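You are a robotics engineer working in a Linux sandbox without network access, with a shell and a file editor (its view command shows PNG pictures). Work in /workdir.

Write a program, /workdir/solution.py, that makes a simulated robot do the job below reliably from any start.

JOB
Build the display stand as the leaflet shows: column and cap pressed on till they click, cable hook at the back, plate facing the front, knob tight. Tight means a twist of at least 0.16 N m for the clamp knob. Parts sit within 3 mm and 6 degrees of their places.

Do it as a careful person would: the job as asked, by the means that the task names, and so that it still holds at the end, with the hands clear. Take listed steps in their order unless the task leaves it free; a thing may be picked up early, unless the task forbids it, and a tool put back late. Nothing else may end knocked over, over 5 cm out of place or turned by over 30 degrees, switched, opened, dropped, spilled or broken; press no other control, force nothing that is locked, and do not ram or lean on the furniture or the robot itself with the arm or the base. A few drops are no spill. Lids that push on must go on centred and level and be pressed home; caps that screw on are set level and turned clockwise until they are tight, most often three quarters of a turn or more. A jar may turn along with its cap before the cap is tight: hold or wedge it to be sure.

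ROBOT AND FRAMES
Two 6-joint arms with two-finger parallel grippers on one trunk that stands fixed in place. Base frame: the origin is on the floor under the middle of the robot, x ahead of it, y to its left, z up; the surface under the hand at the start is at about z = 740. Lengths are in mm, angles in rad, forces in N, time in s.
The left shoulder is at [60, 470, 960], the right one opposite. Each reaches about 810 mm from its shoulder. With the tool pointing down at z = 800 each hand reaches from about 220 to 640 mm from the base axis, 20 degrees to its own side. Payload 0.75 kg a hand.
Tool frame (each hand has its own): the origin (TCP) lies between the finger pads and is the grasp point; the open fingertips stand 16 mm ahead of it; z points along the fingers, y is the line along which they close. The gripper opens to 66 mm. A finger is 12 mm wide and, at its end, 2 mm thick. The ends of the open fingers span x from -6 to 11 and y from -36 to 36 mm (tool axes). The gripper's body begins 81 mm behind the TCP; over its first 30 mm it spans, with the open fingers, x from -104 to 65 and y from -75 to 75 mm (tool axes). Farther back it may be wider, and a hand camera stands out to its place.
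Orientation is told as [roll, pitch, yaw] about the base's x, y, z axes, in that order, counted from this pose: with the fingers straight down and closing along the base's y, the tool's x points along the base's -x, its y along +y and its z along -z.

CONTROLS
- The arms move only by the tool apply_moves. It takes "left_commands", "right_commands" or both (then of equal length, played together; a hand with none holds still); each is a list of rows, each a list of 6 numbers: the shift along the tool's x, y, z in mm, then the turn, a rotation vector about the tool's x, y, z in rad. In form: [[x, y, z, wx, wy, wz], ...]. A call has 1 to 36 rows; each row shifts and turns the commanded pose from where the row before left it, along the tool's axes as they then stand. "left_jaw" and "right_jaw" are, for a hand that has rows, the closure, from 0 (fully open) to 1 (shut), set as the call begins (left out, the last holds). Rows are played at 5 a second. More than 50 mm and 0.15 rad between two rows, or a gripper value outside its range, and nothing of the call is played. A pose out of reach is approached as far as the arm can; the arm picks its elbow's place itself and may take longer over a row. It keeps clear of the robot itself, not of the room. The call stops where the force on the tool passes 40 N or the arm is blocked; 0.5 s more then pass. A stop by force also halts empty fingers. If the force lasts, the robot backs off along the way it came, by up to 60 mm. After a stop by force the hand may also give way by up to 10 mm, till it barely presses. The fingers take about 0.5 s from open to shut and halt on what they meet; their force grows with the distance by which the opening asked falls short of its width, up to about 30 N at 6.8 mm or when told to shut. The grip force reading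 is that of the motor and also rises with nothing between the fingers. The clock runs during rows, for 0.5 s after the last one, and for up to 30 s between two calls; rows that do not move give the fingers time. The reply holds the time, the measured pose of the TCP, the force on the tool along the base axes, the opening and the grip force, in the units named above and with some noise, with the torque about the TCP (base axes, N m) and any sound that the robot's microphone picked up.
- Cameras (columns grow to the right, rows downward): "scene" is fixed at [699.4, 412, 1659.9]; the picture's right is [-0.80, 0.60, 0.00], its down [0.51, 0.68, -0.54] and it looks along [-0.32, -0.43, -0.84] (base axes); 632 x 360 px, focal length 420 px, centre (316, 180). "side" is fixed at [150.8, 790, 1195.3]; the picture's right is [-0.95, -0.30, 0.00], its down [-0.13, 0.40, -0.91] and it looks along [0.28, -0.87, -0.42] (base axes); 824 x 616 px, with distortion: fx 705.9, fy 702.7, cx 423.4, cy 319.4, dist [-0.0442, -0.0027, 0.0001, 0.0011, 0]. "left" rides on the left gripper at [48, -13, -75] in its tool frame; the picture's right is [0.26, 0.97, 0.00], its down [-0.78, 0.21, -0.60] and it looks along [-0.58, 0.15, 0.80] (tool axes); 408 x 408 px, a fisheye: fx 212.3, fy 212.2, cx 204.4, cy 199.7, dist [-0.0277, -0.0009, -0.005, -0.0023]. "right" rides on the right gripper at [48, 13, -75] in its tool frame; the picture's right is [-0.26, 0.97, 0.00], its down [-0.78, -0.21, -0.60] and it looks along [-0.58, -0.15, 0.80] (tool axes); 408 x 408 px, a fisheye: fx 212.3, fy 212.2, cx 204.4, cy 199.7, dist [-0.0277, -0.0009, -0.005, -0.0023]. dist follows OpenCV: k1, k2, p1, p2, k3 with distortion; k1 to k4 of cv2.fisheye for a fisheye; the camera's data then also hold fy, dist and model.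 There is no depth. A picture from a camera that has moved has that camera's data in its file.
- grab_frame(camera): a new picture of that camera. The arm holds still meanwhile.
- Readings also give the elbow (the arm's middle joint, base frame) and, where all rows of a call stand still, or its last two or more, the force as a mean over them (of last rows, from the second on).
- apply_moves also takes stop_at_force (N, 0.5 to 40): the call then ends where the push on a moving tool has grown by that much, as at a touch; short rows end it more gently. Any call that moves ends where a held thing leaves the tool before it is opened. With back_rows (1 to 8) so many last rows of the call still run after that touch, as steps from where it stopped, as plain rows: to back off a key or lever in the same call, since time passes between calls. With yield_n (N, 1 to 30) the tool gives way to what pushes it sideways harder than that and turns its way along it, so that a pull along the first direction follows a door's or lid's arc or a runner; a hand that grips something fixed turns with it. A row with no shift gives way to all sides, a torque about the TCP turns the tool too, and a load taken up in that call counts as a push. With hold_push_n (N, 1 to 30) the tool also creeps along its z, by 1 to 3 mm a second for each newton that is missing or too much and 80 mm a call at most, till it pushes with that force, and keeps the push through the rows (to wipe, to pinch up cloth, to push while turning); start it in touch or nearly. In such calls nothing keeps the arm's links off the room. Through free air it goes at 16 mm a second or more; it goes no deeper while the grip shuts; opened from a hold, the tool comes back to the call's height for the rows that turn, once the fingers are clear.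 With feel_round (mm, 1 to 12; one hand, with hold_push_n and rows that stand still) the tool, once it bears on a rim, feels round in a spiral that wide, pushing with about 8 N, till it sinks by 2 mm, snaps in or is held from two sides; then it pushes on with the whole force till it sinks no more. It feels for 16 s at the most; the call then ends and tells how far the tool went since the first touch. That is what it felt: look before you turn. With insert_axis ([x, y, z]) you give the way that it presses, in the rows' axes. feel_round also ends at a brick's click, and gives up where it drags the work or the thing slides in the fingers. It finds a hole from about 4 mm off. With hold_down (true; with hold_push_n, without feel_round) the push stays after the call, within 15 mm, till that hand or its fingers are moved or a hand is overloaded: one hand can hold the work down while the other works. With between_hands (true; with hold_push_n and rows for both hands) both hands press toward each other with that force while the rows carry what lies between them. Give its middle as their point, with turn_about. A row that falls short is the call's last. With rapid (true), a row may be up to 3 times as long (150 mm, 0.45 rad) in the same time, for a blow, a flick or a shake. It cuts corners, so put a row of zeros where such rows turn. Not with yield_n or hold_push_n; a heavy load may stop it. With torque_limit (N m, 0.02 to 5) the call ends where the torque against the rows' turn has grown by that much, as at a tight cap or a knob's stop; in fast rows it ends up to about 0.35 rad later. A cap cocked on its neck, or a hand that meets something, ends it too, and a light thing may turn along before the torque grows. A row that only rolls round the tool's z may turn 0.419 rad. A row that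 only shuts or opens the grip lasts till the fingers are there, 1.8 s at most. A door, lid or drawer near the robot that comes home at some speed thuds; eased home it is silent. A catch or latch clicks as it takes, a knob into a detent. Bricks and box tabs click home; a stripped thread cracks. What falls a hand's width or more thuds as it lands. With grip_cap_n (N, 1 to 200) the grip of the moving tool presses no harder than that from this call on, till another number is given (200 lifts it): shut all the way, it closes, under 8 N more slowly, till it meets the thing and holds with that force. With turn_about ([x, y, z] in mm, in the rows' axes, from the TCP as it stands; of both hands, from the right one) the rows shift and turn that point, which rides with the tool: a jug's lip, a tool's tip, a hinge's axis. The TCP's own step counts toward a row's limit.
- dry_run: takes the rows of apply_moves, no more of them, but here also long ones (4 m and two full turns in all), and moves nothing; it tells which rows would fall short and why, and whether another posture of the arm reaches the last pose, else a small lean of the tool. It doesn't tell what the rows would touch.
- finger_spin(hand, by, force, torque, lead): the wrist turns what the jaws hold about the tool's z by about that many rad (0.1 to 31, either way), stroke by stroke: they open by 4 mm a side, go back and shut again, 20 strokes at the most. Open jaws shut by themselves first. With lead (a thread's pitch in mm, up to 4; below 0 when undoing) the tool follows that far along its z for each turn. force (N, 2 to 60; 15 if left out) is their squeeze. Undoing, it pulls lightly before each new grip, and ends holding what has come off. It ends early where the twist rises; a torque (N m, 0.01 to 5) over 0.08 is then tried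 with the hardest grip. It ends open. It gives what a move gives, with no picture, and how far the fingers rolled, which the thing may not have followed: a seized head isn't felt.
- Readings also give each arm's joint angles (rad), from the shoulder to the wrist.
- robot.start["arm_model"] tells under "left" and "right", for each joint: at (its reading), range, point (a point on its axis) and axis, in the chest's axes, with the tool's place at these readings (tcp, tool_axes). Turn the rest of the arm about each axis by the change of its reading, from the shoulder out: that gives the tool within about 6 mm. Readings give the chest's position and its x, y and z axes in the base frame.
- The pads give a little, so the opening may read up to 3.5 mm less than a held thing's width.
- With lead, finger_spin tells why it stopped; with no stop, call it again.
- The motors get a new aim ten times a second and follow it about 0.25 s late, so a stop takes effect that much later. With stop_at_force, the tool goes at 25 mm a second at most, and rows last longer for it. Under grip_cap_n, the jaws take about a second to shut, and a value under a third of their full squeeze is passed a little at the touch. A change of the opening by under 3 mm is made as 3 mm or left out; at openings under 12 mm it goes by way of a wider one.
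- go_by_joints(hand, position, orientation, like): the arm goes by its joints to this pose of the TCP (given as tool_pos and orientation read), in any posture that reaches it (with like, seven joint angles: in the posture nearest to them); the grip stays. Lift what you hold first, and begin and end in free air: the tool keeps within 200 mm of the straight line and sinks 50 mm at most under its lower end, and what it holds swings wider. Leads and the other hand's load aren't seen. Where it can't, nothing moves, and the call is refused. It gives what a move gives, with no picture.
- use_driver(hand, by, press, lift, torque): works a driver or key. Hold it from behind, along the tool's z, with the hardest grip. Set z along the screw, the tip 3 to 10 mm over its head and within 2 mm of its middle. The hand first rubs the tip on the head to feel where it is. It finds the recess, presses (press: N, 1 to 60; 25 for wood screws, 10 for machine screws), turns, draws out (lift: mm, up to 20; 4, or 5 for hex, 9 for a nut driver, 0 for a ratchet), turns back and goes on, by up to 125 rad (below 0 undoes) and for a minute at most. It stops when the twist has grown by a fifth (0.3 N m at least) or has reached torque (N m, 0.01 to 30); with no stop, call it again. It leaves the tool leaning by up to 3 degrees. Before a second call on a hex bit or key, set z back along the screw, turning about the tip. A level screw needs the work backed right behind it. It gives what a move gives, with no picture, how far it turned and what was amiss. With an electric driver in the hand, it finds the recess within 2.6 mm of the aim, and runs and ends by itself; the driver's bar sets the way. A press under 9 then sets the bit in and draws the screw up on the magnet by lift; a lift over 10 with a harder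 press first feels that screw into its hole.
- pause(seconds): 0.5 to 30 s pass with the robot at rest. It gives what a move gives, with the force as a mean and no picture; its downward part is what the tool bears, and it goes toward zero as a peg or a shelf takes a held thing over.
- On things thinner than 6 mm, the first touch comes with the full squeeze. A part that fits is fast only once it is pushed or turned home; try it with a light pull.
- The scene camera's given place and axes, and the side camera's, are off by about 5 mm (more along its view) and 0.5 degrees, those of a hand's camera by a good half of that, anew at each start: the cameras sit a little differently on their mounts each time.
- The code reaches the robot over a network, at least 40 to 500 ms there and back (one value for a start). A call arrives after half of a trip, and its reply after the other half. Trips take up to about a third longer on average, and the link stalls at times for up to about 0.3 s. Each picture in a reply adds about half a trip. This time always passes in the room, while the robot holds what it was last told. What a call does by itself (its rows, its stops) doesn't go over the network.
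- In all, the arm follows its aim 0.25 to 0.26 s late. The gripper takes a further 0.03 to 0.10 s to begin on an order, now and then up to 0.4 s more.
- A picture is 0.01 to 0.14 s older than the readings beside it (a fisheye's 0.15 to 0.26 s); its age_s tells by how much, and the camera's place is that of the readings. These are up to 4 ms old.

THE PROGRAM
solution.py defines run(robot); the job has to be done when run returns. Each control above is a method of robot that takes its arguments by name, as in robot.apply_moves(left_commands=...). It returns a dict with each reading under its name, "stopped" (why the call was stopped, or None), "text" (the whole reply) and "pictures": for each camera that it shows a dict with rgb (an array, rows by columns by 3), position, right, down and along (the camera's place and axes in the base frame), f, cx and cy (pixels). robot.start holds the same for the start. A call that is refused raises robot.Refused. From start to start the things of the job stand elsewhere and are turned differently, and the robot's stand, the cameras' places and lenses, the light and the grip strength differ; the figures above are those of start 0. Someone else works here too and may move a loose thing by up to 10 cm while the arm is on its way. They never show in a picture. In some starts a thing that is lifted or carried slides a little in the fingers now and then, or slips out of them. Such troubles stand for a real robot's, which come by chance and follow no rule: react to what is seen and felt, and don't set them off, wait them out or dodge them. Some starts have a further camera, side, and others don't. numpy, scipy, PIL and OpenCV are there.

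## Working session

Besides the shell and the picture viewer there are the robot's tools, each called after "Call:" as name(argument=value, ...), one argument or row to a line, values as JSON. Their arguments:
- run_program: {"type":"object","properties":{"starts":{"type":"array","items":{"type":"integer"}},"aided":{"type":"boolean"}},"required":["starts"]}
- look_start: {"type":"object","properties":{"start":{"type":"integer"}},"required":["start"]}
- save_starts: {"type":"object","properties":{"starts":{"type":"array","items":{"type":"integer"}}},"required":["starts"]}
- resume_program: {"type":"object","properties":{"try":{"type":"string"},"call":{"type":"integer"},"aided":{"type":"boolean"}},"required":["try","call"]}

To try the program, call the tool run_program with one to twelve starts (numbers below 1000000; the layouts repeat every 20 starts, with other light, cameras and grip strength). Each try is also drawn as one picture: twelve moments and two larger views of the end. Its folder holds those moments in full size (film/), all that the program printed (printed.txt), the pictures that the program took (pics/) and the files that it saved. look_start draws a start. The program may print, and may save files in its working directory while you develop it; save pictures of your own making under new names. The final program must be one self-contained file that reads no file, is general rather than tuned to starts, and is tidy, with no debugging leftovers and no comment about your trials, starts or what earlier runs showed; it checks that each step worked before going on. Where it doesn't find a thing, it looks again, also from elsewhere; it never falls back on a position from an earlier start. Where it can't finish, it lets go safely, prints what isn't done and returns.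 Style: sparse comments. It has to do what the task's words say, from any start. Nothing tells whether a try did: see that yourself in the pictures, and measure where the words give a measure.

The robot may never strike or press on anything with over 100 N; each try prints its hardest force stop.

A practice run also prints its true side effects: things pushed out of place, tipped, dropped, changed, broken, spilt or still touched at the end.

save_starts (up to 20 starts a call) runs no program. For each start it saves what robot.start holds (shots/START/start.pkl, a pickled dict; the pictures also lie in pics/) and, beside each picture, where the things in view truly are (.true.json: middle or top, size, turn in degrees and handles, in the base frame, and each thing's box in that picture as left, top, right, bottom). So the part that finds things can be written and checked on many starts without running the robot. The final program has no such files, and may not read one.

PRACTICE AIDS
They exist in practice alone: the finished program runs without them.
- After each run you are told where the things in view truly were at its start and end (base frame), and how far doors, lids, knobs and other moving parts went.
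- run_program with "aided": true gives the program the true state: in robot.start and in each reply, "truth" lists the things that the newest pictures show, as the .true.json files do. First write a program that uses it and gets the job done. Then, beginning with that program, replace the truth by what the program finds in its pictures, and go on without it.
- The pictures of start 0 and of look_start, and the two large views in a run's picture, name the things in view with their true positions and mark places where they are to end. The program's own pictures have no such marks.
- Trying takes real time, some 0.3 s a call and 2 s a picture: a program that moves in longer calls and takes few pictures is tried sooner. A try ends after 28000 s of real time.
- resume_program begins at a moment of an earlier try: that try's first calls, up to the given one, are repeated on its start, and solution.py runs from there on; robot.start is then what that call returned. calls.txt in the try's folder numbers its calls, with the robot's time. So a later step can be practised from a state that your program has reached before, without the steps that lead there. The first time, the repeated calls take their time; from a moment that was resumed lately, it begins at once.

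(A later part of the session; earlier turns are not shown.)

View /workdir/pics/scenes0.png

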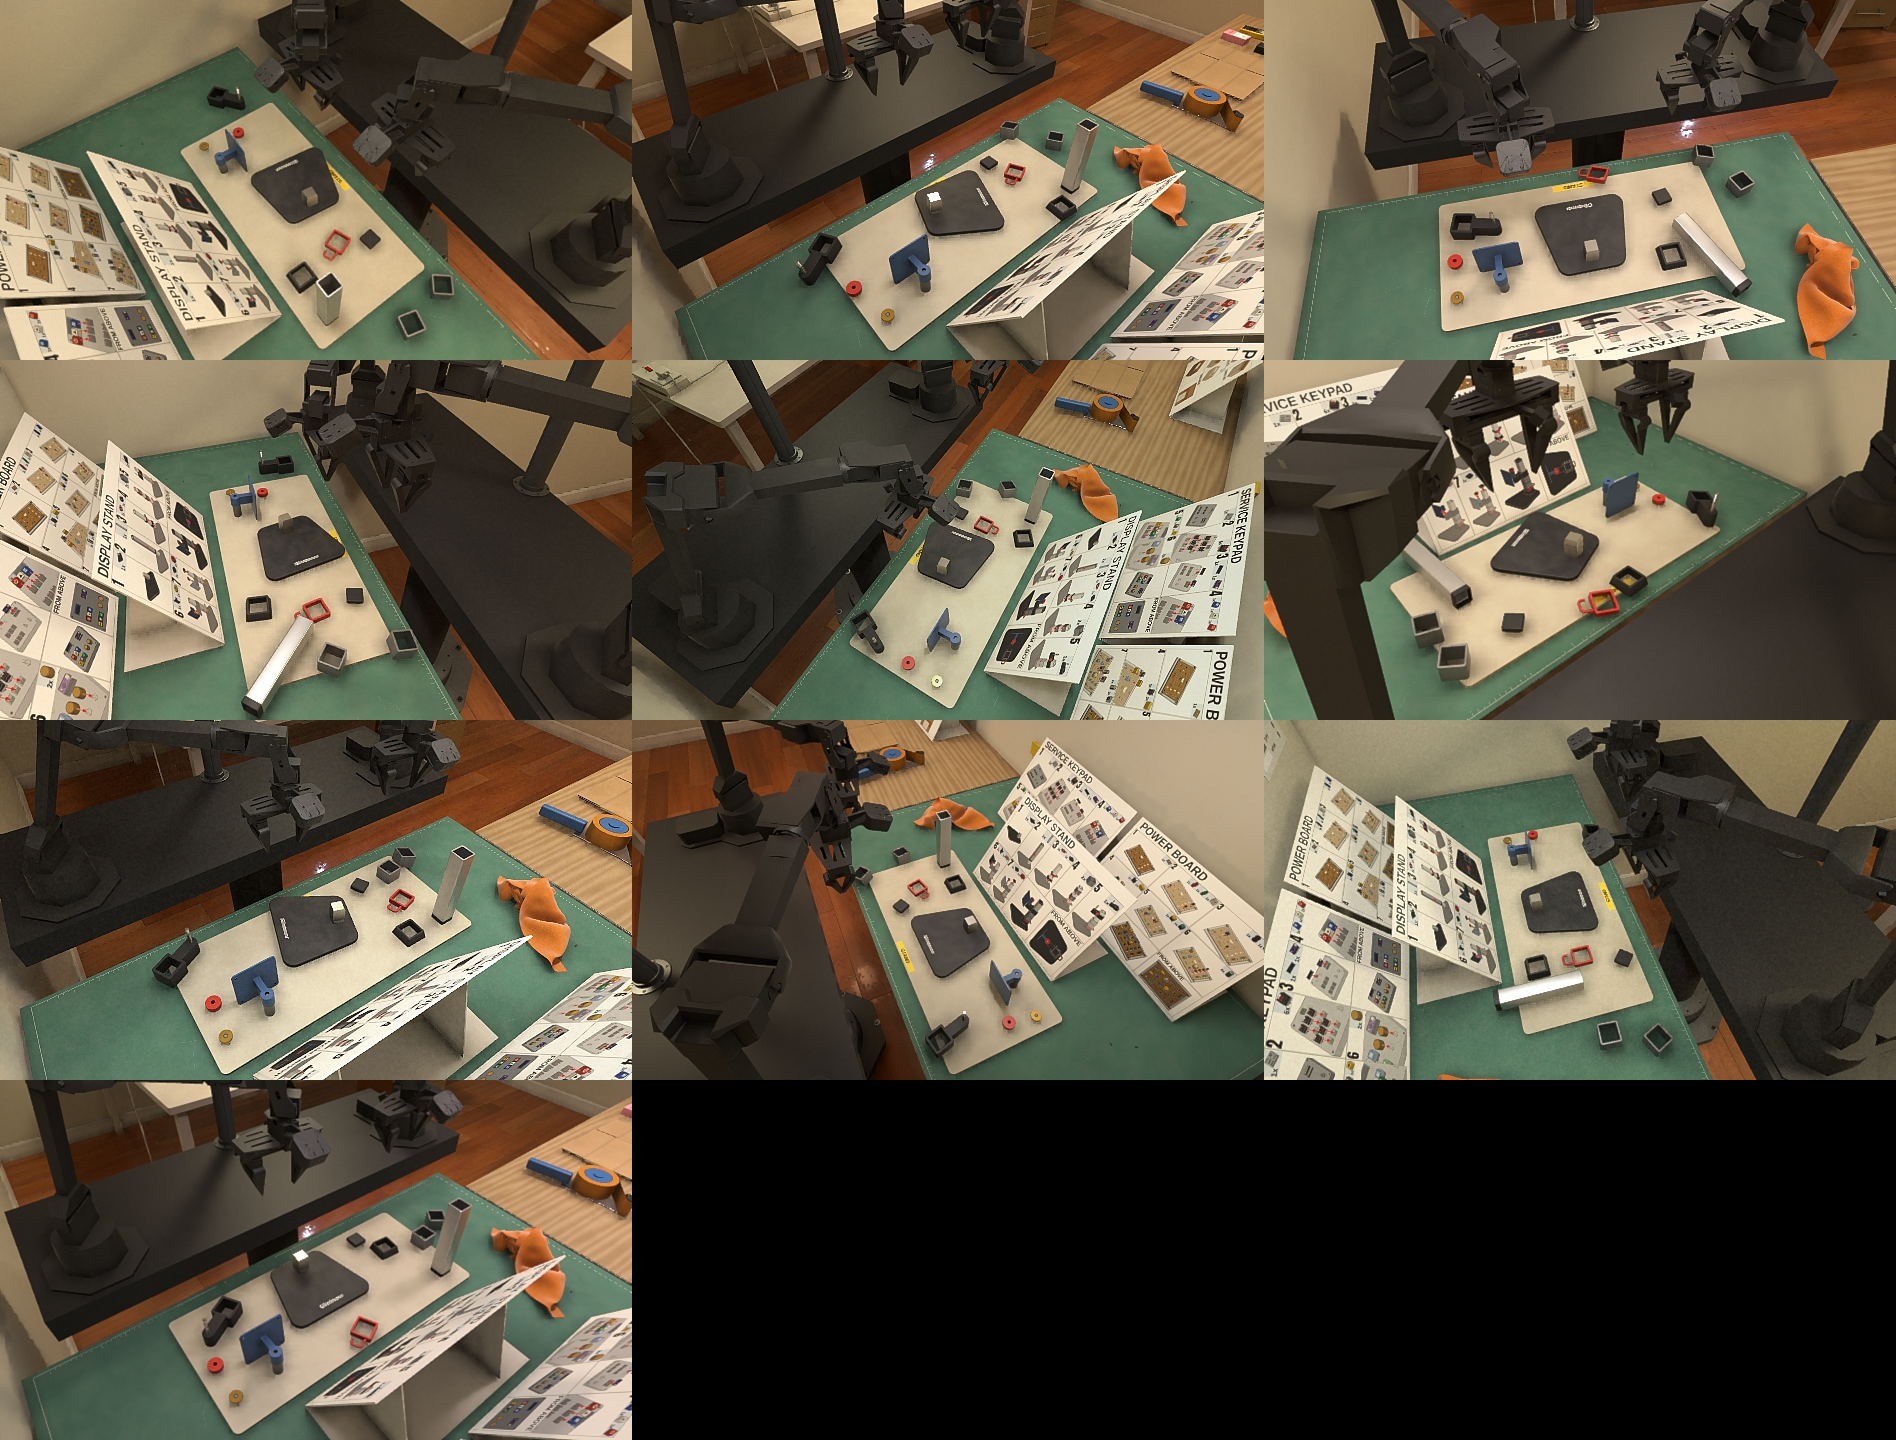

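```bash
cd /workdir; cat > truth.py <<'EOF'
import json,glob,pickle
def truth(s):
    out=[]
    for f in sorted(glob.glob(f'shots/{s}/pics/*.true.json')):
        for t in json.load(open(f))['things']:
            if not any(o['name']==t['name'] and o.get('centre')==t.get('centre') for o in out): out.append(t)
    return out
if __name__=='__main__':
    T={s:truth(s) for s in range(20)}
    names=sorted({t['name'] for s in T for t in T[s]})
    for n in names:
        print('==',n)
        L=[]
        for s in T:
            for t in T[s]:
                if t['name']==n:
                    if 'size' not in t: L.append(f'{s}:{t}'); continue
                    L.append(f"{s}:({t['centre'][0]:.0f},{t['centre'][1]:.0f},{t['centre'][2]:.0f} y{t['yaw']:.0f}"+(f" t{t['tilt']}" if t['tilt'] else '')+')')
        print(' '.join(L))
    for s in range(20):
        d=pickle.load(open(f'shots/{s}/start.pkl','rb'))
        print(s,[ (k,p['rgb'].shape[:2],round(p['f'])) for k,p in d['pictures'].items() if k!='right'])
EOF
python3 truth.py
```

```text
== cable clip
0:(433,117,755 y-69) 1:(419,148,755 y-154) 2:(283,-87,752 y151 t13) 3:(437,148,755 y-81) 4:(439,130,755 y-90) 5:(296,25,756 y-25 t14) 6:(451,174,755 y-164) 7:(476,51,755 y-166) 8:(439,130,755 y-90) 9:(518,-96,755 y-154) 10:(489,80,755 y-90) 11:(439,130,755 y-90) 12:(410,167,755 y95) 13:(533,154,755 y-91) 14:(395,20,755 y123) 15:(455,203,755 y110) 16:(439,130,755 y-90) 17:(304,-24,755 y-140) 18:(418,157,755 y-1) 19:(512,49,755 y81)
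== clamp knob
0:(437,-308,756 y61) 1:(444,-345,756 y-176) 2:(455,-425,756 y-90) 3:(447,-293,756 y14) 4:(455,-325,756 y-90) 5:(448,-313,756 y-91) 6:(460,-316,756 y-23) 7:(517,-413,756 y-179) 8:(455,-325,756 y-90) 9:(405,-375,756 y-90) 10:(505,-375,756 y-90) 11:(455,-325,756 y-90) 12:(455,-325,756 y-90) 13:(547,-329,756 y-88) 14:(555,-325,756 y-90) 15:(438,-303,756 y-18) 16:(471,-342,756 y149) 17:(455,-375,756 y-90) 18:(455,-325,756 y-90) 19:(555,-383,756 y-88)
== column boot
0:(535,130,758 y-90) 1:(573,154,758 y176) 2:(535,30,758 y-90) 3:(540,102,758 y171) 4:(549,146,758 y123) 5:(300,-64,758 y93) 6:(535,130,758 y-90) 7:(585,30,758 y-90) 8:(535,130,758 y-90) 9:(357,121,758 y85) 10:(517,183,758 y82) 11:(527,109,758 y94) 12:(529,149,758 y85) 13:(640,86,758 y143) 14:(630,162,758 y75) 15:(557,134,758 y38) 16:(535,130,758 y-90) 17:(569,51,758 y-102) 18:(307,196,758 y-164) 19:(646,58,758 y-171)
== column cap
0:(356,153,757 y5) 1:(345,130,757 y-90) 2:(388,56,757 y100) 3:(332,137,757 y-19) 4:(345,130,757 y-90) 5:(355,167,757 y-133) 6:(355,128,757 y-63) 7:(402,14,757 y25) 8:(330,165,757 y48) 9:(295,80,757 y-90) 10:(375,87,757 y-80) 11:(339,163,757 y81) 12:(337,156,757 y6) 13:(408,123,757 y-170) 14:(448,160,757 y167) 15:(345,130,757 y-90) 16:(345,130,757 y-90) 17:(359,105,757 y75) 18:(345,130,757 y-90) 19:(428,68,757 y-88)
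== cream parts board
0:(445,-40,774 y-90) 1:(445,-40,774 y-90) 2:(445,-140,774 y-90) 3:(445,-40,774 y-90) 4:(445,-40,774 y-90) 5:(443,-28,774 y-91) 6:(445,-40,774 y-90) 7:(495,-140,774 y-90) 8:(445,-40,774 y-90) 9:(395,-90,774 y-90) 10:(495,-90,774 y-90) 11:(445,-40,774 y-90) 12:(445,-40,774 y-90) 13:(529,-44,774 y-88) 14:(545,-40,774 y-90) 15:(445,-40,774 y-90) 16:(445,-40,774 y-90) 17:(445,-90,774 y-90) 18:(445,-40,774 y-90) 19:(535,-99,774 y-88)
== display stand foot
0:(402,-68,776 y-7) 1:(402,-36,776 y159) 2:(445,-140,776 y-90) 3:(413,-63,776 y-171) 4:(395,-11,776 y-174) 5:(477,-10,776 y116) 6:(396,-38,776 y-19) 7:(495,-140,776 y-90) 8:(445,-40,776 y-90) 9:(348,-93,776 y88) 10:(495,-90,776 y-90) 11:(445,-40,776 y-90) 12:(442,-23,776 y84) 13:(492,-61,776 y86) 14:(545,-40,776 y-90) 15:(445,-40,776 y-90) 16:(451,-25,776 y171) 17:(490,-115,776 y-5) 18:(445,-40,776 y-90) 19:(535,-99,776 y-88)
== display stand leaflet
0:(715,-40,873 y-90) 2:(715,-140,873 y-90) 3:(719,-49,873 y-90) 4:(715,-37,873 y-90) 5:(715,-40,873 y-90) 6:(717,-106,873 y-90) 9:(666,-70,873 y-90) 10:(766,-97,873 y-91) 11:(711,-42,873 y-90) 12:(711,8,873 y-89) 15:(717,-31,873 y-90) 16:(715,-40,873 y-90) 17:(715,-90,873 y-90) 18:(713,-96,873 y-89)
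== height spacer
0:(416,352,757 y164) 0:(306,333,757 y-41) 1:(398,343,757 y-59) 1:(283,275,763 y-68 t10) 2:(392,251,757 y-73) 2:(293,194,762 y73 t9) 3:(289,279,763 y-97 t10) 3:(431,270,765 y49) 4:(429,288,764 y43 t13) 4:(308,221,765 y-76) 5:(432,288,765 y-109) 5:(342,289,765 y-34) 6:(360,217,765 y-84) 6:(337,291,763 y-18 t13) 7:(331,172,763 y121 t10) 7:(473,207,761 y9 t11) 8:(422,332,757 y176) 8:(327,368,757 y24) 9:(361,305,757 y-126) 9:(395,218,765 y3) 10:(438,165,765 y161) 10:(394,307,757 y-18) 11:(350,329,757 y80) 11:(326,235,765 y110) 12:(446,293,763 y68 t12) 12:(307,326,757 y50) 13:(519,283,764 y110 t15) 13:(446,242,765 y-35) 14:(547,239,765 y77) 14:(449,356,757 y137) 15:(319,328,757 y-60) 15:(413,302,762 y28 t9) 16:(284,261,764 y54 t12) 16:(396,219,765 y-74) 17:(378,177,765 y92) 17:(309,205,765 y36) 18:(290,287,762 y-4 t9) 18:(427,346,757 y120) 19:(538,290,757 y-99) 19:(397,206,765 y105)
== mounting plate
0:(512,-230,799 y-90 t3) 1:(512,-230,799 y-90 t3) 2:(512,-330,799 y-90 t3) 3:(512,-230,799 y-90 t3) 4:(512,-230,799 y-90 t3) 5:(507,-219,799 y-91 t3) 6:(512,-230,799 y-90 t3) 7:(562,-330,799 y-90 t3) 8:(512,-230,799 y-90 t3) 9:(462,-280,799 y-90 t3) 10:(562,-280,799 y-90 t3) 11:(515,-246,798 y-105 t8) 12:(512,-230,799 y-90 t3) 13:(602,-232,799 y-88 t3) 14:(612,-230,799 y-90 t3) 15:(512,-230,799 y-90 t3) 16:(512,-230,799 y-90 t3) 17:(512,-280,799 y-90 t3) 18:(512,-230,799 y-90 t3) 19:(609,-286,799 y-88 t3)
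== orange cloth
6:{'name': 'orange cloth', 'centre': [654.0, 427.0, 766.0], 'corners': [[523.0, 457.0, 754.0], [774.0, 318.0, 756.0], [796.0, 349.0, 741.0], [540.0, 469.0, 741.0]], 'top_z': 827.0, 'own_corners': [[540.0, 469.0, 741.0], [680.0, 443.0, 741.0], [796.0, 349.0, 741.0], [598.0, 468.0, 800.0]], 'lies_open': 0.19, 'box': [226, 223, 311, 278]} 9:{'name': 'orange cloth', 'centre': [604.0, 377.0, 766.0], 'corners': [[473.0, 407.0, 754.0], [724.0, 268.0, 756.0], [746.0, 299.0, 741.0], [490.0, 419.0, 741.0]], 'top_z': 827.0, 'own_corners': [[490.0, 419.0, 741.0], [630.0, 393.0, 741.0], [746.0, 299.0, 741.0], [548.0, 418.0, 800.0]], 'lies_open': 0.19, 'box': [199, 204, 281, 269]} 11:{'name': 'orange cloth', 'centre': [654.0, 427.0, 766.0], 'corners': [[523.0, 457.0, 754.0], [774.0, 319.0, 756.0], [796.0, 349.0, 741.0], [540.0, 469.0, 741.0]], 'top_z': 827.0, 'own_corners': [[540.0, 469.0, 741.0], [680.0, 443.0, 741.0], [796.0, 349.0, 741.0], [598.0, 468.0, 800.0]], 'lies_open': 0.19, 'box': [190, 196, 284, 270]} 12:{'name': 'orange cloth', 'centre': [654.0, 427.0, 766.0], 'corners': [[523.0, 457.0, 754.0], [774.0, 318.0, 756.0], [796.0, 349.0, 741.0], [540.0, 469.0, 741.0]], 'top_z': 827.0, 'own_corners': [[540.0, 469.0, 741.0], [680.0, 443.0, 741.0], [796.0, 349.0, 741.0], [598.0, 468.0, 800.0]], 'lies_open': 0.19, 'box': [180, 186, 271, 259]}
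== stand arm
0:(398,-435,779 y-146) 1:(337,-371,786 y28 t8) 2:(383,-373,787 y167) 3:(378,-419,779 y86) 4:(333,-314,787 y67) 5:(351,-361,786 y-124 t8) 6:(330,-333,787 y-152) 7:(378,-379,787 y103) 8:(277,-249,785 y174 t12) 9:(322,-320,787 y31) 10:(436,-452,779 y90) 11:(305,-334,787 y-5) 12:(345,-428,779 y63) 13:(441,-288,787 y142) 14:(459,-249,787 y-56) 15:(343,-321,787 y173) 16:(363,-250,787 y172) 17:(357,-377,787 y-96) 18:(313,-276,787 y-117) 19:(435,-319,787 y177)
== stand column
0:(540,230,848 y-90) 1:(540,230,848 y-90) 2:(551,108,766 y-6 t90) 3:(526,247,766 y155 t90) 4:(540,230,848 y-90) 5:(556,210,766 y4 t90) 6:(540,230,848 y-90) 7:(590,130,848 y-90) 8:(543,195,766 y-4 t90) 9:(490,180,848 y-90) 10:(590,180,848 y-90) 11:(540,230,848 y-90) 12:(540,230,848 y-90) 13:(616,228,848 y-88) 14:(677,296,764 y72 t90) 15:(540,230,848 y-90) 16:(540,230,848 y-90) 17:(550,168,766 y-4 t90) 18:(557,237,766 y5 t90) 19:(619,175,848 y-88)
== swivel washer
0:(535,-325,758 y-90) 1:(535,-325,758 y-90) 2:(535,-425,758 y-90) 3:(535,-325,758 y-90) 4:(535,-325,758 y-90) 5:(528,-315,758 y-91) 6:(535,-325,758 y-90) 7:(585,-425,758 y-90) 8:(535,-325,758 y-90) 9:(485,-375,758 y-90) 10:(585,-375,758 y-90) 11:(535,-325,758 y-90) 12:(535,-325,758 y-90) 13:(627,-327,758 y-88) 14:(635,-325,758 y-90) 15:(535,-325,758 y-90) 16:(535,-325,758 y-90) 17:(535,-375,758 y-90) 18:(535,-325,758 y-90) 19:(635,-380,758 y-88)
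0 [('scene', (360, 632), 420), ('left', (408, 408), 212), ('side', (616, 824), 706)]
1 [('scene', (360, 632), 403), ('left', (408, 408), 212), ('side', (616, 824), 708)]
2 [('scene', (360, 632), 435), ('left', (408, 408), 212), ('side', (616, 824), 778)]
3 [('scene', (360, 632), 390), ('left', (408, 408), 212), ('side', (616, 824), 815)]
4 [('scene', (360, 632), 349), ('left', (408, 408), 212), ('side', (616, 824), 757)]
5 [('scene', (360, 632), 494), ('left', (408, 408), 212), ('side', (616, 824), 699)]
6 [('scene', (360, 632), 418), ('left', (408, 408), 212), ('side', (616, 824), 605)]
7 [('scene', (360, 632), 360), ('left', (408, 408), 212), ('side', (616, 824), 729)]
8 [('scene', (360, 632), 388), ('left', (408, 408), 212), ('side', (616, 824), 793)]
9 [('scene', (360, 632), 420), ('left', (408, 408), 212), ('side', (616, 824), 771)]
10 [('scene', (360, 632), 443), ('left', (408, 408), 212), ('side', (616, 824), 815)]
11 [('scene', (360, 632), 451), ('left', (408, 408), 212), ('side', (616, 824), 815)]
12 [('scene', (360, 632), 455), ('left', (408, 408), 212), ('side', (616, 824), 803)]
13 [('scene', (360, 632), 367), ('left', (408, 408), 212), ('side', (616, 824), 657)]
14 [('scene', (360, 632), 364), ('left', (408, 408), 212), ('side', (616, 824), 646)]
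15 [('scene', (360, 632), 436), ('left', (408, 408), 212), ('side', (616, 824), 730)]
16 [('scene', (360, 632), 382), ('left', (408, 408), 212), ('side', (616, 824), 715)]
17 [('scene', (360, 632), 494), ('left', (408, 408), 212), ('side', (616, 824), 663)]
18 [('scene', (360, 632), 409), ('left', (408, 408), 212), ('side', (616, 824), 800)]
19 [('scene', (360, 632), 383), ('left', (408, 408), 212), ('side', (616, 824), 757)]
```

View /workdir/pics/scenes1.png

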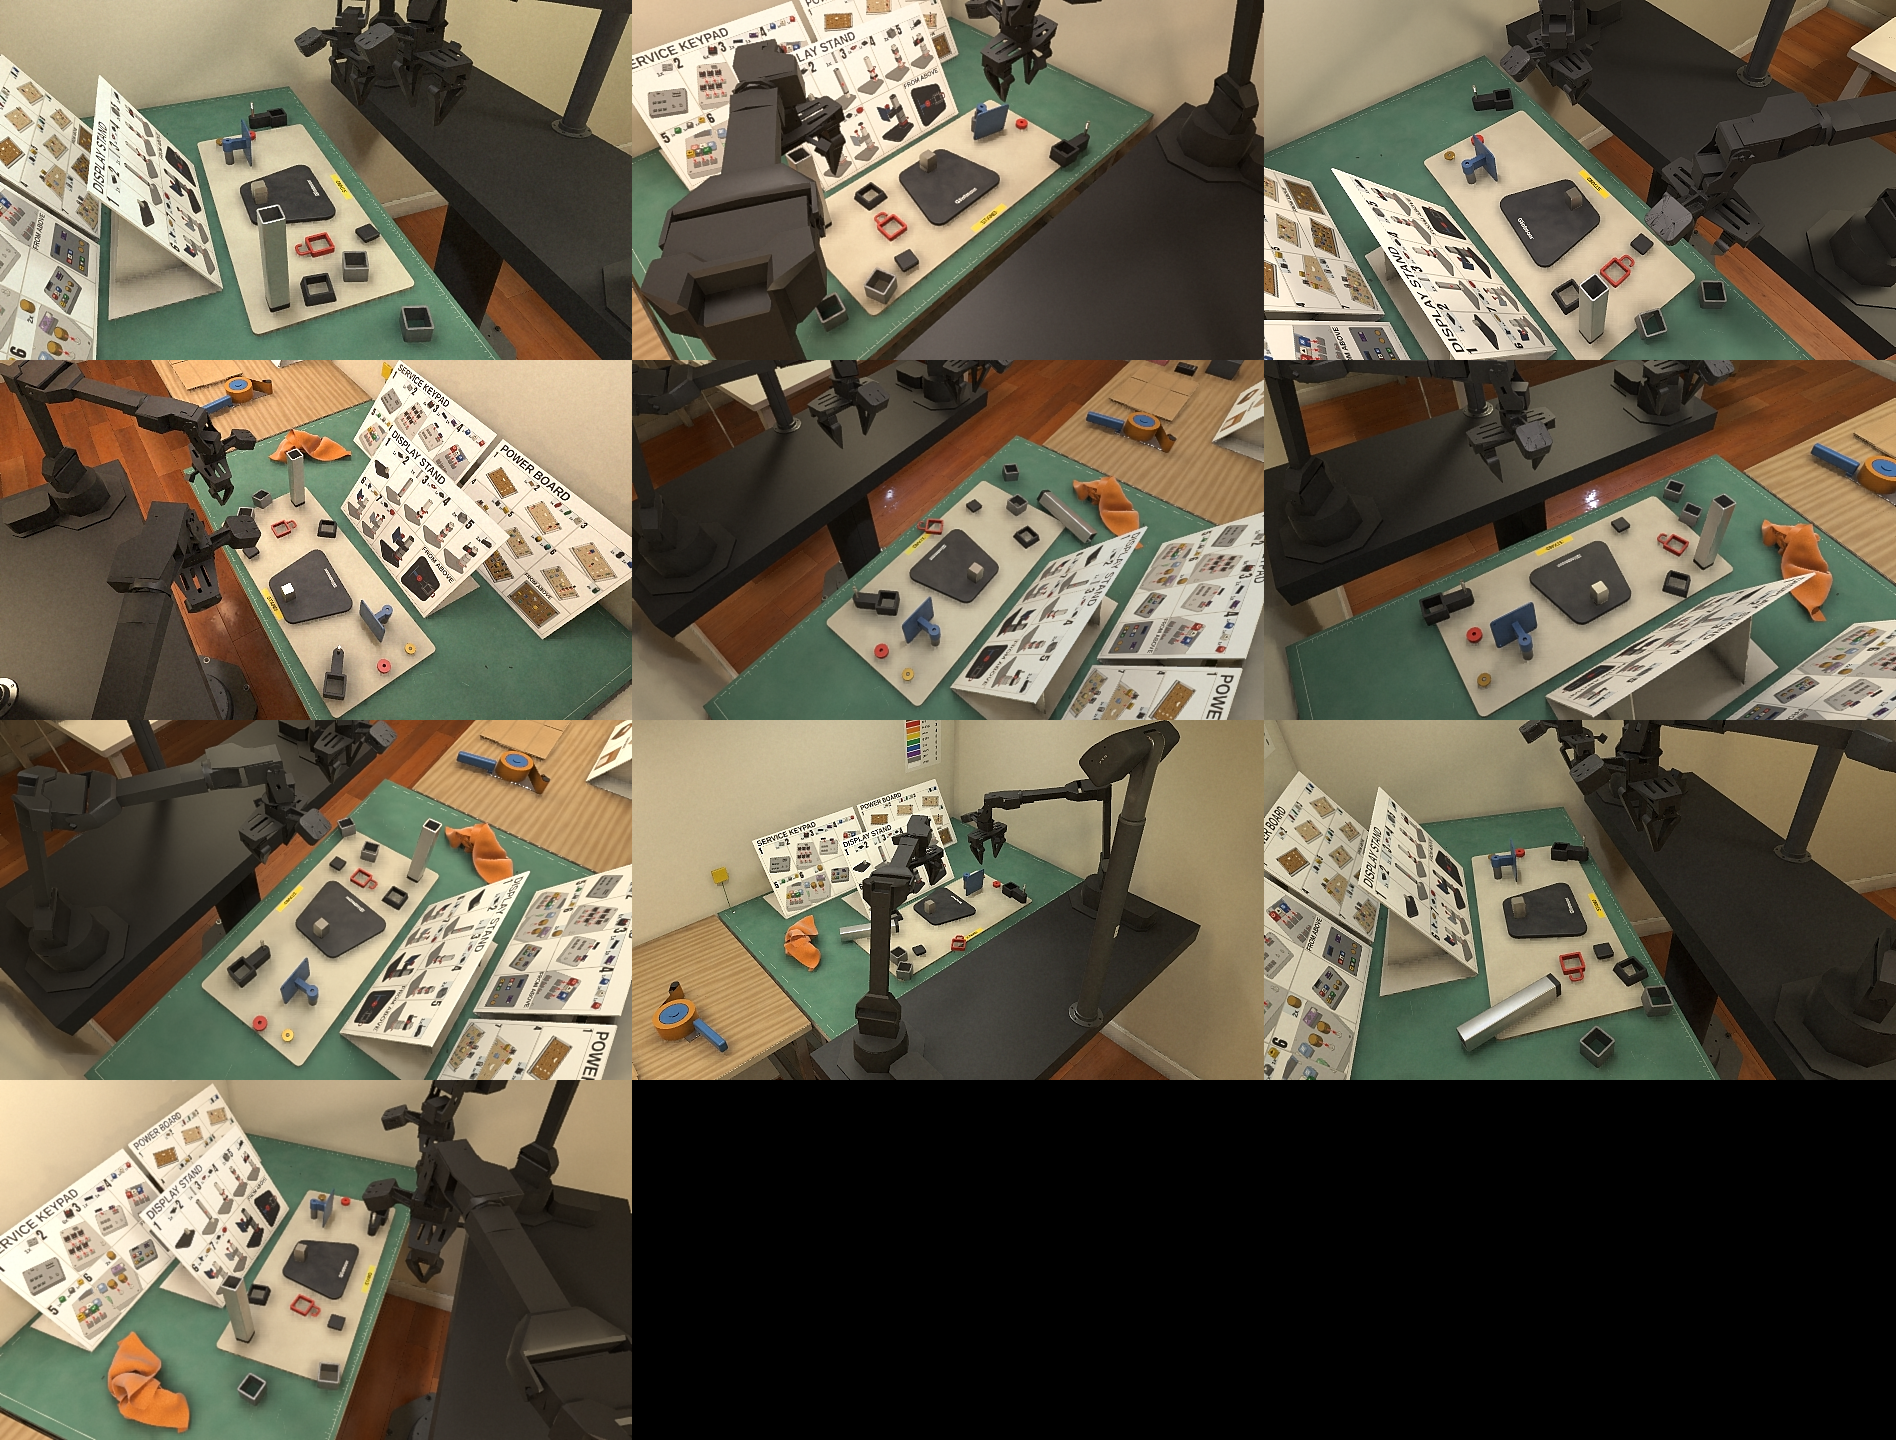

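```bash
cd /workdir; cat > solution.py <<'EOF'
import numpy as np, pickle
from scipy.spatial.transform import Rotation as Rot
R0=np.diag([-1.,1,-1])
def rot(o): return Rot.from_euler('xyz',o).as_matrix()@R0
def run(robot):
    st=robot.start
    print([m for m in dir(robot) if not m.startswith('_')])
    cmd={h:[np.array(st[h+'_tool_pos']),rot(st[h+'_orientation'])] for h in('left','right')}
    def go(h,p,o,**kw):
        p0,Ra=cmd[h]; Rb=rot(o); p=np.array(p,float)
        w=Rot.from_matrix(Ra.T@Rb).as_rotvec()
        n=int(max(np.linalg.norm(p-p0)/30,np.linalg.norm(w)/0.12))+1
        rows=[];R=Ra
        for i in range(n):
            rows.append(list(R.T@((p-p0)/n))+list(w/n)); R=R@Rot.from_rotvec(w/n).as_matrix()
        rows+=[[0]*6]*2
        r=robot.apply_moves(**{h+'_commands':[[float(x) for x in q] for q in rows]},**kw)
        cmd[h]=[p,Rb]
        print('goal',p,o,'->',r[h+'_tool_pos'],r[h+'_orientation'],r[h+'_force'],r['stopped'],list(r['pictures']), r['t'])
        return r
    r=go('left',[300,300,1050],[0,0,0])
    print(r['text']); print(r.keys())
    for y in (110,30,-50,-130,-190):
        h='right' if y<0 else 'left'
        if y==-50: go('left',[400,300,1050],[0,0,0])
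        for x,z in ((660,905),(590,815)):
            go(h,[x,y,z],[0,-0.35,0.25 if h=='right' else -0.25])
            r=robot.grab_frame(camera=h)
    print(r['text']); print(r.keys())
    r=robot.dry_run(right_commands=[[-300,0,0,0,0,0]]); print(r)
EOF
```

```text
(no output)
```

Call:
run_program(
  starts=[2],
)

```text
start 2: the program ran to its end; ended at 28 s after 23 calls; force stops 0; side effects: ms head is still touched; picture: runs/002_start2/film.png
truly, at the start (base frame, mm): display stand foot middle [445.0, -140.0, 776.0], turned -90.0 degrees; column boot middle [535.0, 30.0, 758.0], turned -90.0 degrees; cable clip middle [283.0, -87.0, 752.0], turned 151.0 degrees; height spacer middle [392.0, 251.0, 757.0], turned -73.0 degrees; height spacer middle [293.0, 194.0, 762.0], turned 73.0 degrees; stand arm middle [383.0, -373.0, 787.0], turned 167.0 degrees; swivel washer middle [535.0, -425.0, 758.0], turned -90.0 degrees; mounting plate middle [512.0, -330.0, 799.0], turned -90.0 degrees; stand column middle [551.0, 108.0, 766.0], turned -6.0 degrees; clamp knob middle [455.0, -425.0, 756.0], turned -90.0 degrees; column cap middle [388.0, 56.0, 757.0], turned 100.0 degrees; cream parts board middle [445.0, -140.0, 774.0], turned -90.0 degrees; display stand leaflet middle [715.0, -140.0, 873.0], turned -90.0 degrees
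truly, at the end (base frame, mm): display stand foot middle [445.0, -140.0, 776.0], turned -90.0 degrees; column boot middle [535.0, 30.0, 758.0], turned -90.0 degrees; cable clip middle [283.0, -87.0, 752.0], turned 151.0 degrees; height spacer middle [392.0, 251.0, 757.0], turned -73.0 degrees; height spacer middle [293.0, 194.0, 762.0], turned 73.0 degrees; stand arm middle [383.0, -373.0, 787.0], turned 167.0 degrees; swivel washer middle [535.0, -425.0, 758.0], turned -90.0 degrees; mounting plate middle [512.0, -330.0, 799.0], turned -89.0 degrees; stand column middle [551.0, 108.0, 766.0], turned -6.0 degrees; clamp knob middle [455.0, -425.0, 756.0], turned -90.0 degrees; column cap middle [388.0, 56.0, 757.0], turned 100.0 degrees; cream parts board middle [445.0, -140.0, 774.0], turned -90.0 degrees; display stand leaflet middle [715.0, -140.0, 873.0], turned -90.0 degrees; orange cloth middle [654.0, 327.0, 766.0], its own corners [[540.0, 369.0, 741.0], [680.0, 343.0, 741.0], [796.0, 249.0, 741.0], [598.0, 368.0, 800.0]], 19% lying open; power board leaflet middle [929.0, -360.0, 873.0], turned -90.0 degrees
right_moment: [-0.05, 0.0, -0.01]
right_width: 66.0
right_grasp_force: 0.1
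right_joint angles: [0.541, 0.162, 0.0, 1.545, 0.0, 1.454, 0.536]
right_elbow: [152.1, -415.1, 1247.0]
left joints allow a turn about the tool's z of: [3.665, -2.443]
chest position: [-0.2, 0.0, 960.0]
chest axes: [[1.0, 0.0, 0.0], [0.0, 1.0, 0.0], [0.0, 0.0, 1.0]]
dict_keys(['stopped', 'text', 't', 'left_tool_pos', 'left_orientation', 'left_force', 'left_mean force', 'left_moment', 'left_width', 'left_grasp_force', 'left_joint angles', 'left_elbow', 'right_tool_pos', 'right_orientation', 'right_force', 'right_mean force', 'right_moment', 'right_width', 'right_grasp_force', 'right_joint angles', 'right_elbow', "left joints allow a turn about the tool's z of", 'chest position', 'chest axes', 'pictures'])
goal [660. 110. 905.] [0, -0.35, -0.25] -> [603.2, 134.2, 925.8] [-0.014, -0.286, -0.217] [-3.0, 1.1, 0.8] None [] 5.9
goal [590. 110. 815.] [0, -0.35, -0.25] -> [530.1, 136.1, 830.4] [-0.007, -0.279, -0.215] [5.6, -3.7, -1.6] None [] 8.0
goal [660.  30. 905.] [0, -0.35, -0.25] -> [580.2, 88.2, 891.8] [-0.012, -0.291, -0.206] [-3.3, 2.5, 0.3] None [] 9.6
goal [590.  30. 815.] [0, -0.35, -0.25] -> [504.1, 86.9, 794.7] [-0.003, -0.279, -0.218] [4.7, -5.1, -1.5] None [] 11.6
goal [ 400.  300. 1050.] [0, 0, 0] -> [318.2, 347.5, 1050.5] [-0.003, 0.051, 0.031] [3.1, -3.1, 0.9] None [] 15.5
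goal [660. -50. 905.] [0, -0.35, 0.25] -> [574.5, -125.3, 941.8] [0.01, -0.225, 0.155] [-3.2, -2.9, -0.5] None [] 17.7
goal [590. -50. 815.] [0, -0.35, 0.25] -> [492.3, -120.9, 850.3] [-0.002, -0.213, 0.168] [5.1, 4.3, -1.0] None [] 19.8
goal [ 660. -130.  905.] [0, -0.35, 0.25] -> [562.4, -204.4, 937.0] [0.003, -0.211, 0.16] [-3.6, -2.1, -1.6] None [] 21.9
goal [ 590. -130.  815.] [0, -0.35, 0.25] -> [485.5, -201.2, 854.4] [0.002, -0.21, 0.166] [4.3, 3.1, -0.8] None [] 23.8
goal [ 660. -190.  905.] [0, -0.35, 0.25] -> [556.1, -262.6, 944.6] [0.01, -0.22, 0.16] [-4.0, -1.4, -0.1] None [] 25.9
goal [ 590. -190.  815.] [0, -0.35, 0.25] -> [480.5, -261.1, 856.7] [0.005, -0.213, 0.164] [5.5, 1.7, -0.8] None [] 27.8
taken
dict_keys(['stopped', 'text', 'taken', 'pictures'])
{'stopped': None, 'text': 'right hand would fall short: row 1 (row 1: the arm is stretched; short by 128.0 mm and 0.0 rad; no clear posture reaches the last pose from here)', 'right hand would fall short': 'row 1 (row 1: the arm is stretched; short by 128.0 mm and 0.0 rad; no clear posture reaches the last pose from here)', 'pictures': {}}
```

```bash
cd /workdir; ls runs/002_start2 runs/002_start2/pics; head -40 runs/002_start2/printed.txt; head -c 1500 runs/002_start2/calls.txt
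```

```text
runs/002_start2:
calls.txt
film
film.png
pics
printed.txt
solution.py

runs/002_start2/pics:
000_left.json
000_left.png
000_right.json
000_right.png
000_scene.json
000_scene.png
000_side.json
000_side.png
004_left.json
004_left.png
006_left.json
006_left.png
008_left.json
008_left.png
011_left.json
011_left.png
015_right.json
015_right.png
017_right.json
017_right.png
019_right.json
019_right.png
022_right.json
022_right.png
024_right.json
024_right.png
026_right.json
026_right.png
['Refused', 'start']
goal [ 300.  300. 1050.] [0, 0, 0] -> [300.0, 298.3, 1050.7] [-0.007, 0.002, -0.002] [2.4, -3.5, 2.3] None [] 2.7
t: 2.7
left_tool_pos: [300.0, 298.3, 1050.7]
left_orientation: [-0.007, 0.002, -0.002]
left_force: [2.4, -3.5, 2.3]
left_mean force: [2.47, -2.26, 1.53]
left_moment: [0.03, 0.06, 0.02]
left_width: 66.0
left_grasp_force: 0.0
left_joint angles: [0.616, -0.213, 0.0, 1.834, 0.007, 1.517, 0.614]
left_elbow: [56.0, 473.0, 1266.0]
right_tool_pos: [403.4, -264.0, 1006.4]
right_orientation: [-0.01, 0.016, 0.004]
right_force: [1.6, 0.8, 0.8]
right_mean force: [0.65, 0.33, 0.5]
right_moment: [-0.05, 0.0, -0.01]
right_width: 66.0
right_grasp_force: 0.1
right_joint angles: [0.541, 0.162, 0.0, 1.545, 0.0, 1.454, 0.536]
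right_elbow: [152.1, -415.1, 1247.0]
left joints allow a turn about the tool's z of: [3.665, -2.443]
chest position: [-0.2, 0.0, 960.0]
chest axes: [[1.0, 0.0, 0.0], [0.0, 1.0, 0.0], [0.0, 0.0, 1.0]]
dict_keys(['stopped', 'text', 't', 'left_tool_pos', 'left_orientation', 'left_force', 'left_mean force', 'left_moment', 'left_width', 'left_grasp_force', 'left_joint angles', 'left_elbow', 'right_tool_pos', 'right_orientation', 'right_force', 'right_mean force', 'right_moment', 'right_width', 'right_grasp_force', 'right_joint angles', 'right_elbow', "left joints allow a turn about the tool's z of", 'chest position', 'chest axes', 'pictures'])
goal [660. 110. 905.] [0, -0.35, -0.25] -> [603.2, 134.2, 925.8] [-0.014, -0.286, -0.217] [-3.0, 1.1, 0.8] None [] 5.9
goal [590. 110. 815.] [0, -0.35, -0.25] -> [530.1, 136.1, 830.4] [-0.007, -0.279, -0.215] [5.6, -3.7, -1.6] None [] 8.0
goal [660.  30. 905.] [0, -0.35, -0.25] -> [580.2, 88.2, 891.8] [-0.012, -0.291, -0.206] [-3.3, 2.5, 0.3] None [] 9.6
goal [590.  30. 815.] [0, -0.35, -0.25] -> [504.1, 86.9, 794.7] [-0.003, -0.279, -0.218] [4.7, -5.1, -1.5] None [] 11.6
goal [ 400.  300. 1050.] [0, 0, 0] -> [318.2, 347.5, 1050.5] [-0.003, 0.051, 0.031] [3.1, -3.1, 0.9] None [] 15.5
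goal [660. -50. 905.] [0, -0.35, 0.25] -> [574.5, -125.3, 941.8] [0.01, -0.225, 0.155] [-3.2, -2.9, -0.5] None [] 17.7
goal [590. -50. 815.] [0, -0.35, 0.25] -> [492.3, -120.9, 850.3] [-0.002, -0.213, 0.168] [5.1, 4.3, -1.0] None [] 19.8
goal [ 660. -130.  905.] [0, -0.35, 0.25] -> [562.4, -204.4, 937.0] [0.003, -0.211, 0.16] [-3.6, -2.1, -1.6] None [] 21.9
goal [ 590. -130.  815.] [0, -0.35, 0.25] -> [485.5, -201.2, 854.4] [0.002, -0.21, 0.166] [4.3, 3.1, -0.8] None [] 23.8
goal [ 660. -190.  905.] [0, -0.35, 0.25] -> [556.1, -262.6, 944.6] [0.01, -0.22, 0.16] [-4.0, -1.4, -0.1] None [] 25.9
goal [ 590. -190.  815.] [0, -0.35, 0.25] -> [480.5, -261.1, 856.7] [0.005, -0.213, 0.164] [5.5, 1.7, -0.8] None [] 27.8
taken
dict_keys(['stopped', 'text', 'taken', 'pictures'])
{'stopped': None, 'text': 'right hand would fall short: row 1 (row 1: the arm is stretched; short by 128.0 mm and 0.0 rad; no clear posture reaches the last pose from here)', 'right hand would fall short': 'row 1 (row 1: the arm is stretched; short by 128.0 mm and 0.0 rad; no clear posture reaches the last pose from here)', 'pictures': {}}
1 2.7 s apply_moves
2 5.9 s apply_moves
3 6.0 s grab_frame
4 8.0 s apply_moves
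5 8.1 s grab_frame
6 9.6 s apply_moves
7 9.6 s grab_frame
8 11.6 s apply_moves
9 11.7 s grab_frame
10 15.5 s apply_moves
11 17.7 s apply_moves
12 17.8 s grab_frame
13 19.8 s apply_moves
14 19.9 s grab_frame
15 21.9 s apply_moves
16 22.0 s grab_frame
17 23.8 s apply_moves
18 23.9 s grab_frame
19 25.9 s apply_moves
20 26.0 s grab_frame
21 27.8 s apply_moves
22 27.9 s grab_frame
23 28.0 s dry_run
```

```bash
cd /workdir; cat > undist.py <<'EOF'
import numpy as np, cv2, json
def load(p):
    c=json.load(open(p[:-4]+'.json')); c['rgb']=cv2.imread(p)[...,::-1].copy()
    for k in('position','right','down','along'): c[k]=np.array(c[k])
    return c
def proj(c,P):
    d=P-c['position']; x=d@c['right']; y=d@c['down']; z=d@c['along']
    if c.get('model')=='fisheye':
        r=np.hypot(x,y)+1e-9; t=np.arctan2(r,z); k=c['dist']; t2=t*t
        td=t*(1+t2*(k[0]+t2*(k[1]+t2*(k[2]+t2*k[3]))))
        return np.stack([c['cx']+c['f']*td*x/r,c['cy']+c['fy']*td*y/r],-1)
    x=x/z;y=y/z
    if 'dist' in c:
        k=c['dist'];r2=x*x+y*y;s=1+k[0]*r2+k[1]*r2*r2
        x,y=x*s+2*k[2]*x*y+k[3]*(r2+2*x*x),y*s+k[2]*(r2+2*y*y)+2*k[3]*x*y
    return np.stack([c['cx']+c['f']*x,c['cy']+c.get('fy',c['f'])*y],-1)
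def plane(c,o,u,v,w,h,s):
    X,Y=np.meshgrid(np.arange(w*s)/s,np.arange(h*s)/s)
    uv=proj(c,np.array(o)+X[...,None]*np.array(u)+Y[...,None]*np.array(v)).astype(np.float32)
    return cv2.remap(c['rgb'],uv[...,0],uv[...,1],cv2.INTER_CUBIC)
EOF
python3 -c "
from undist import *
v=np.array([-0.5,0,-0.866])
ims=[plane(load(f'runs/002_start2/pics/{n}.png'),[790,90,1020],[0,-1,0],v,460,340,2) for n in ('008_left','015_right','019_right','024_right')]
cv2.imwrite('pics/a.png',np.vstack([np.hstack(ims[:2]),np.hstack(ims[2:])])[...,::-1])
"
```

```text
(no output)
```

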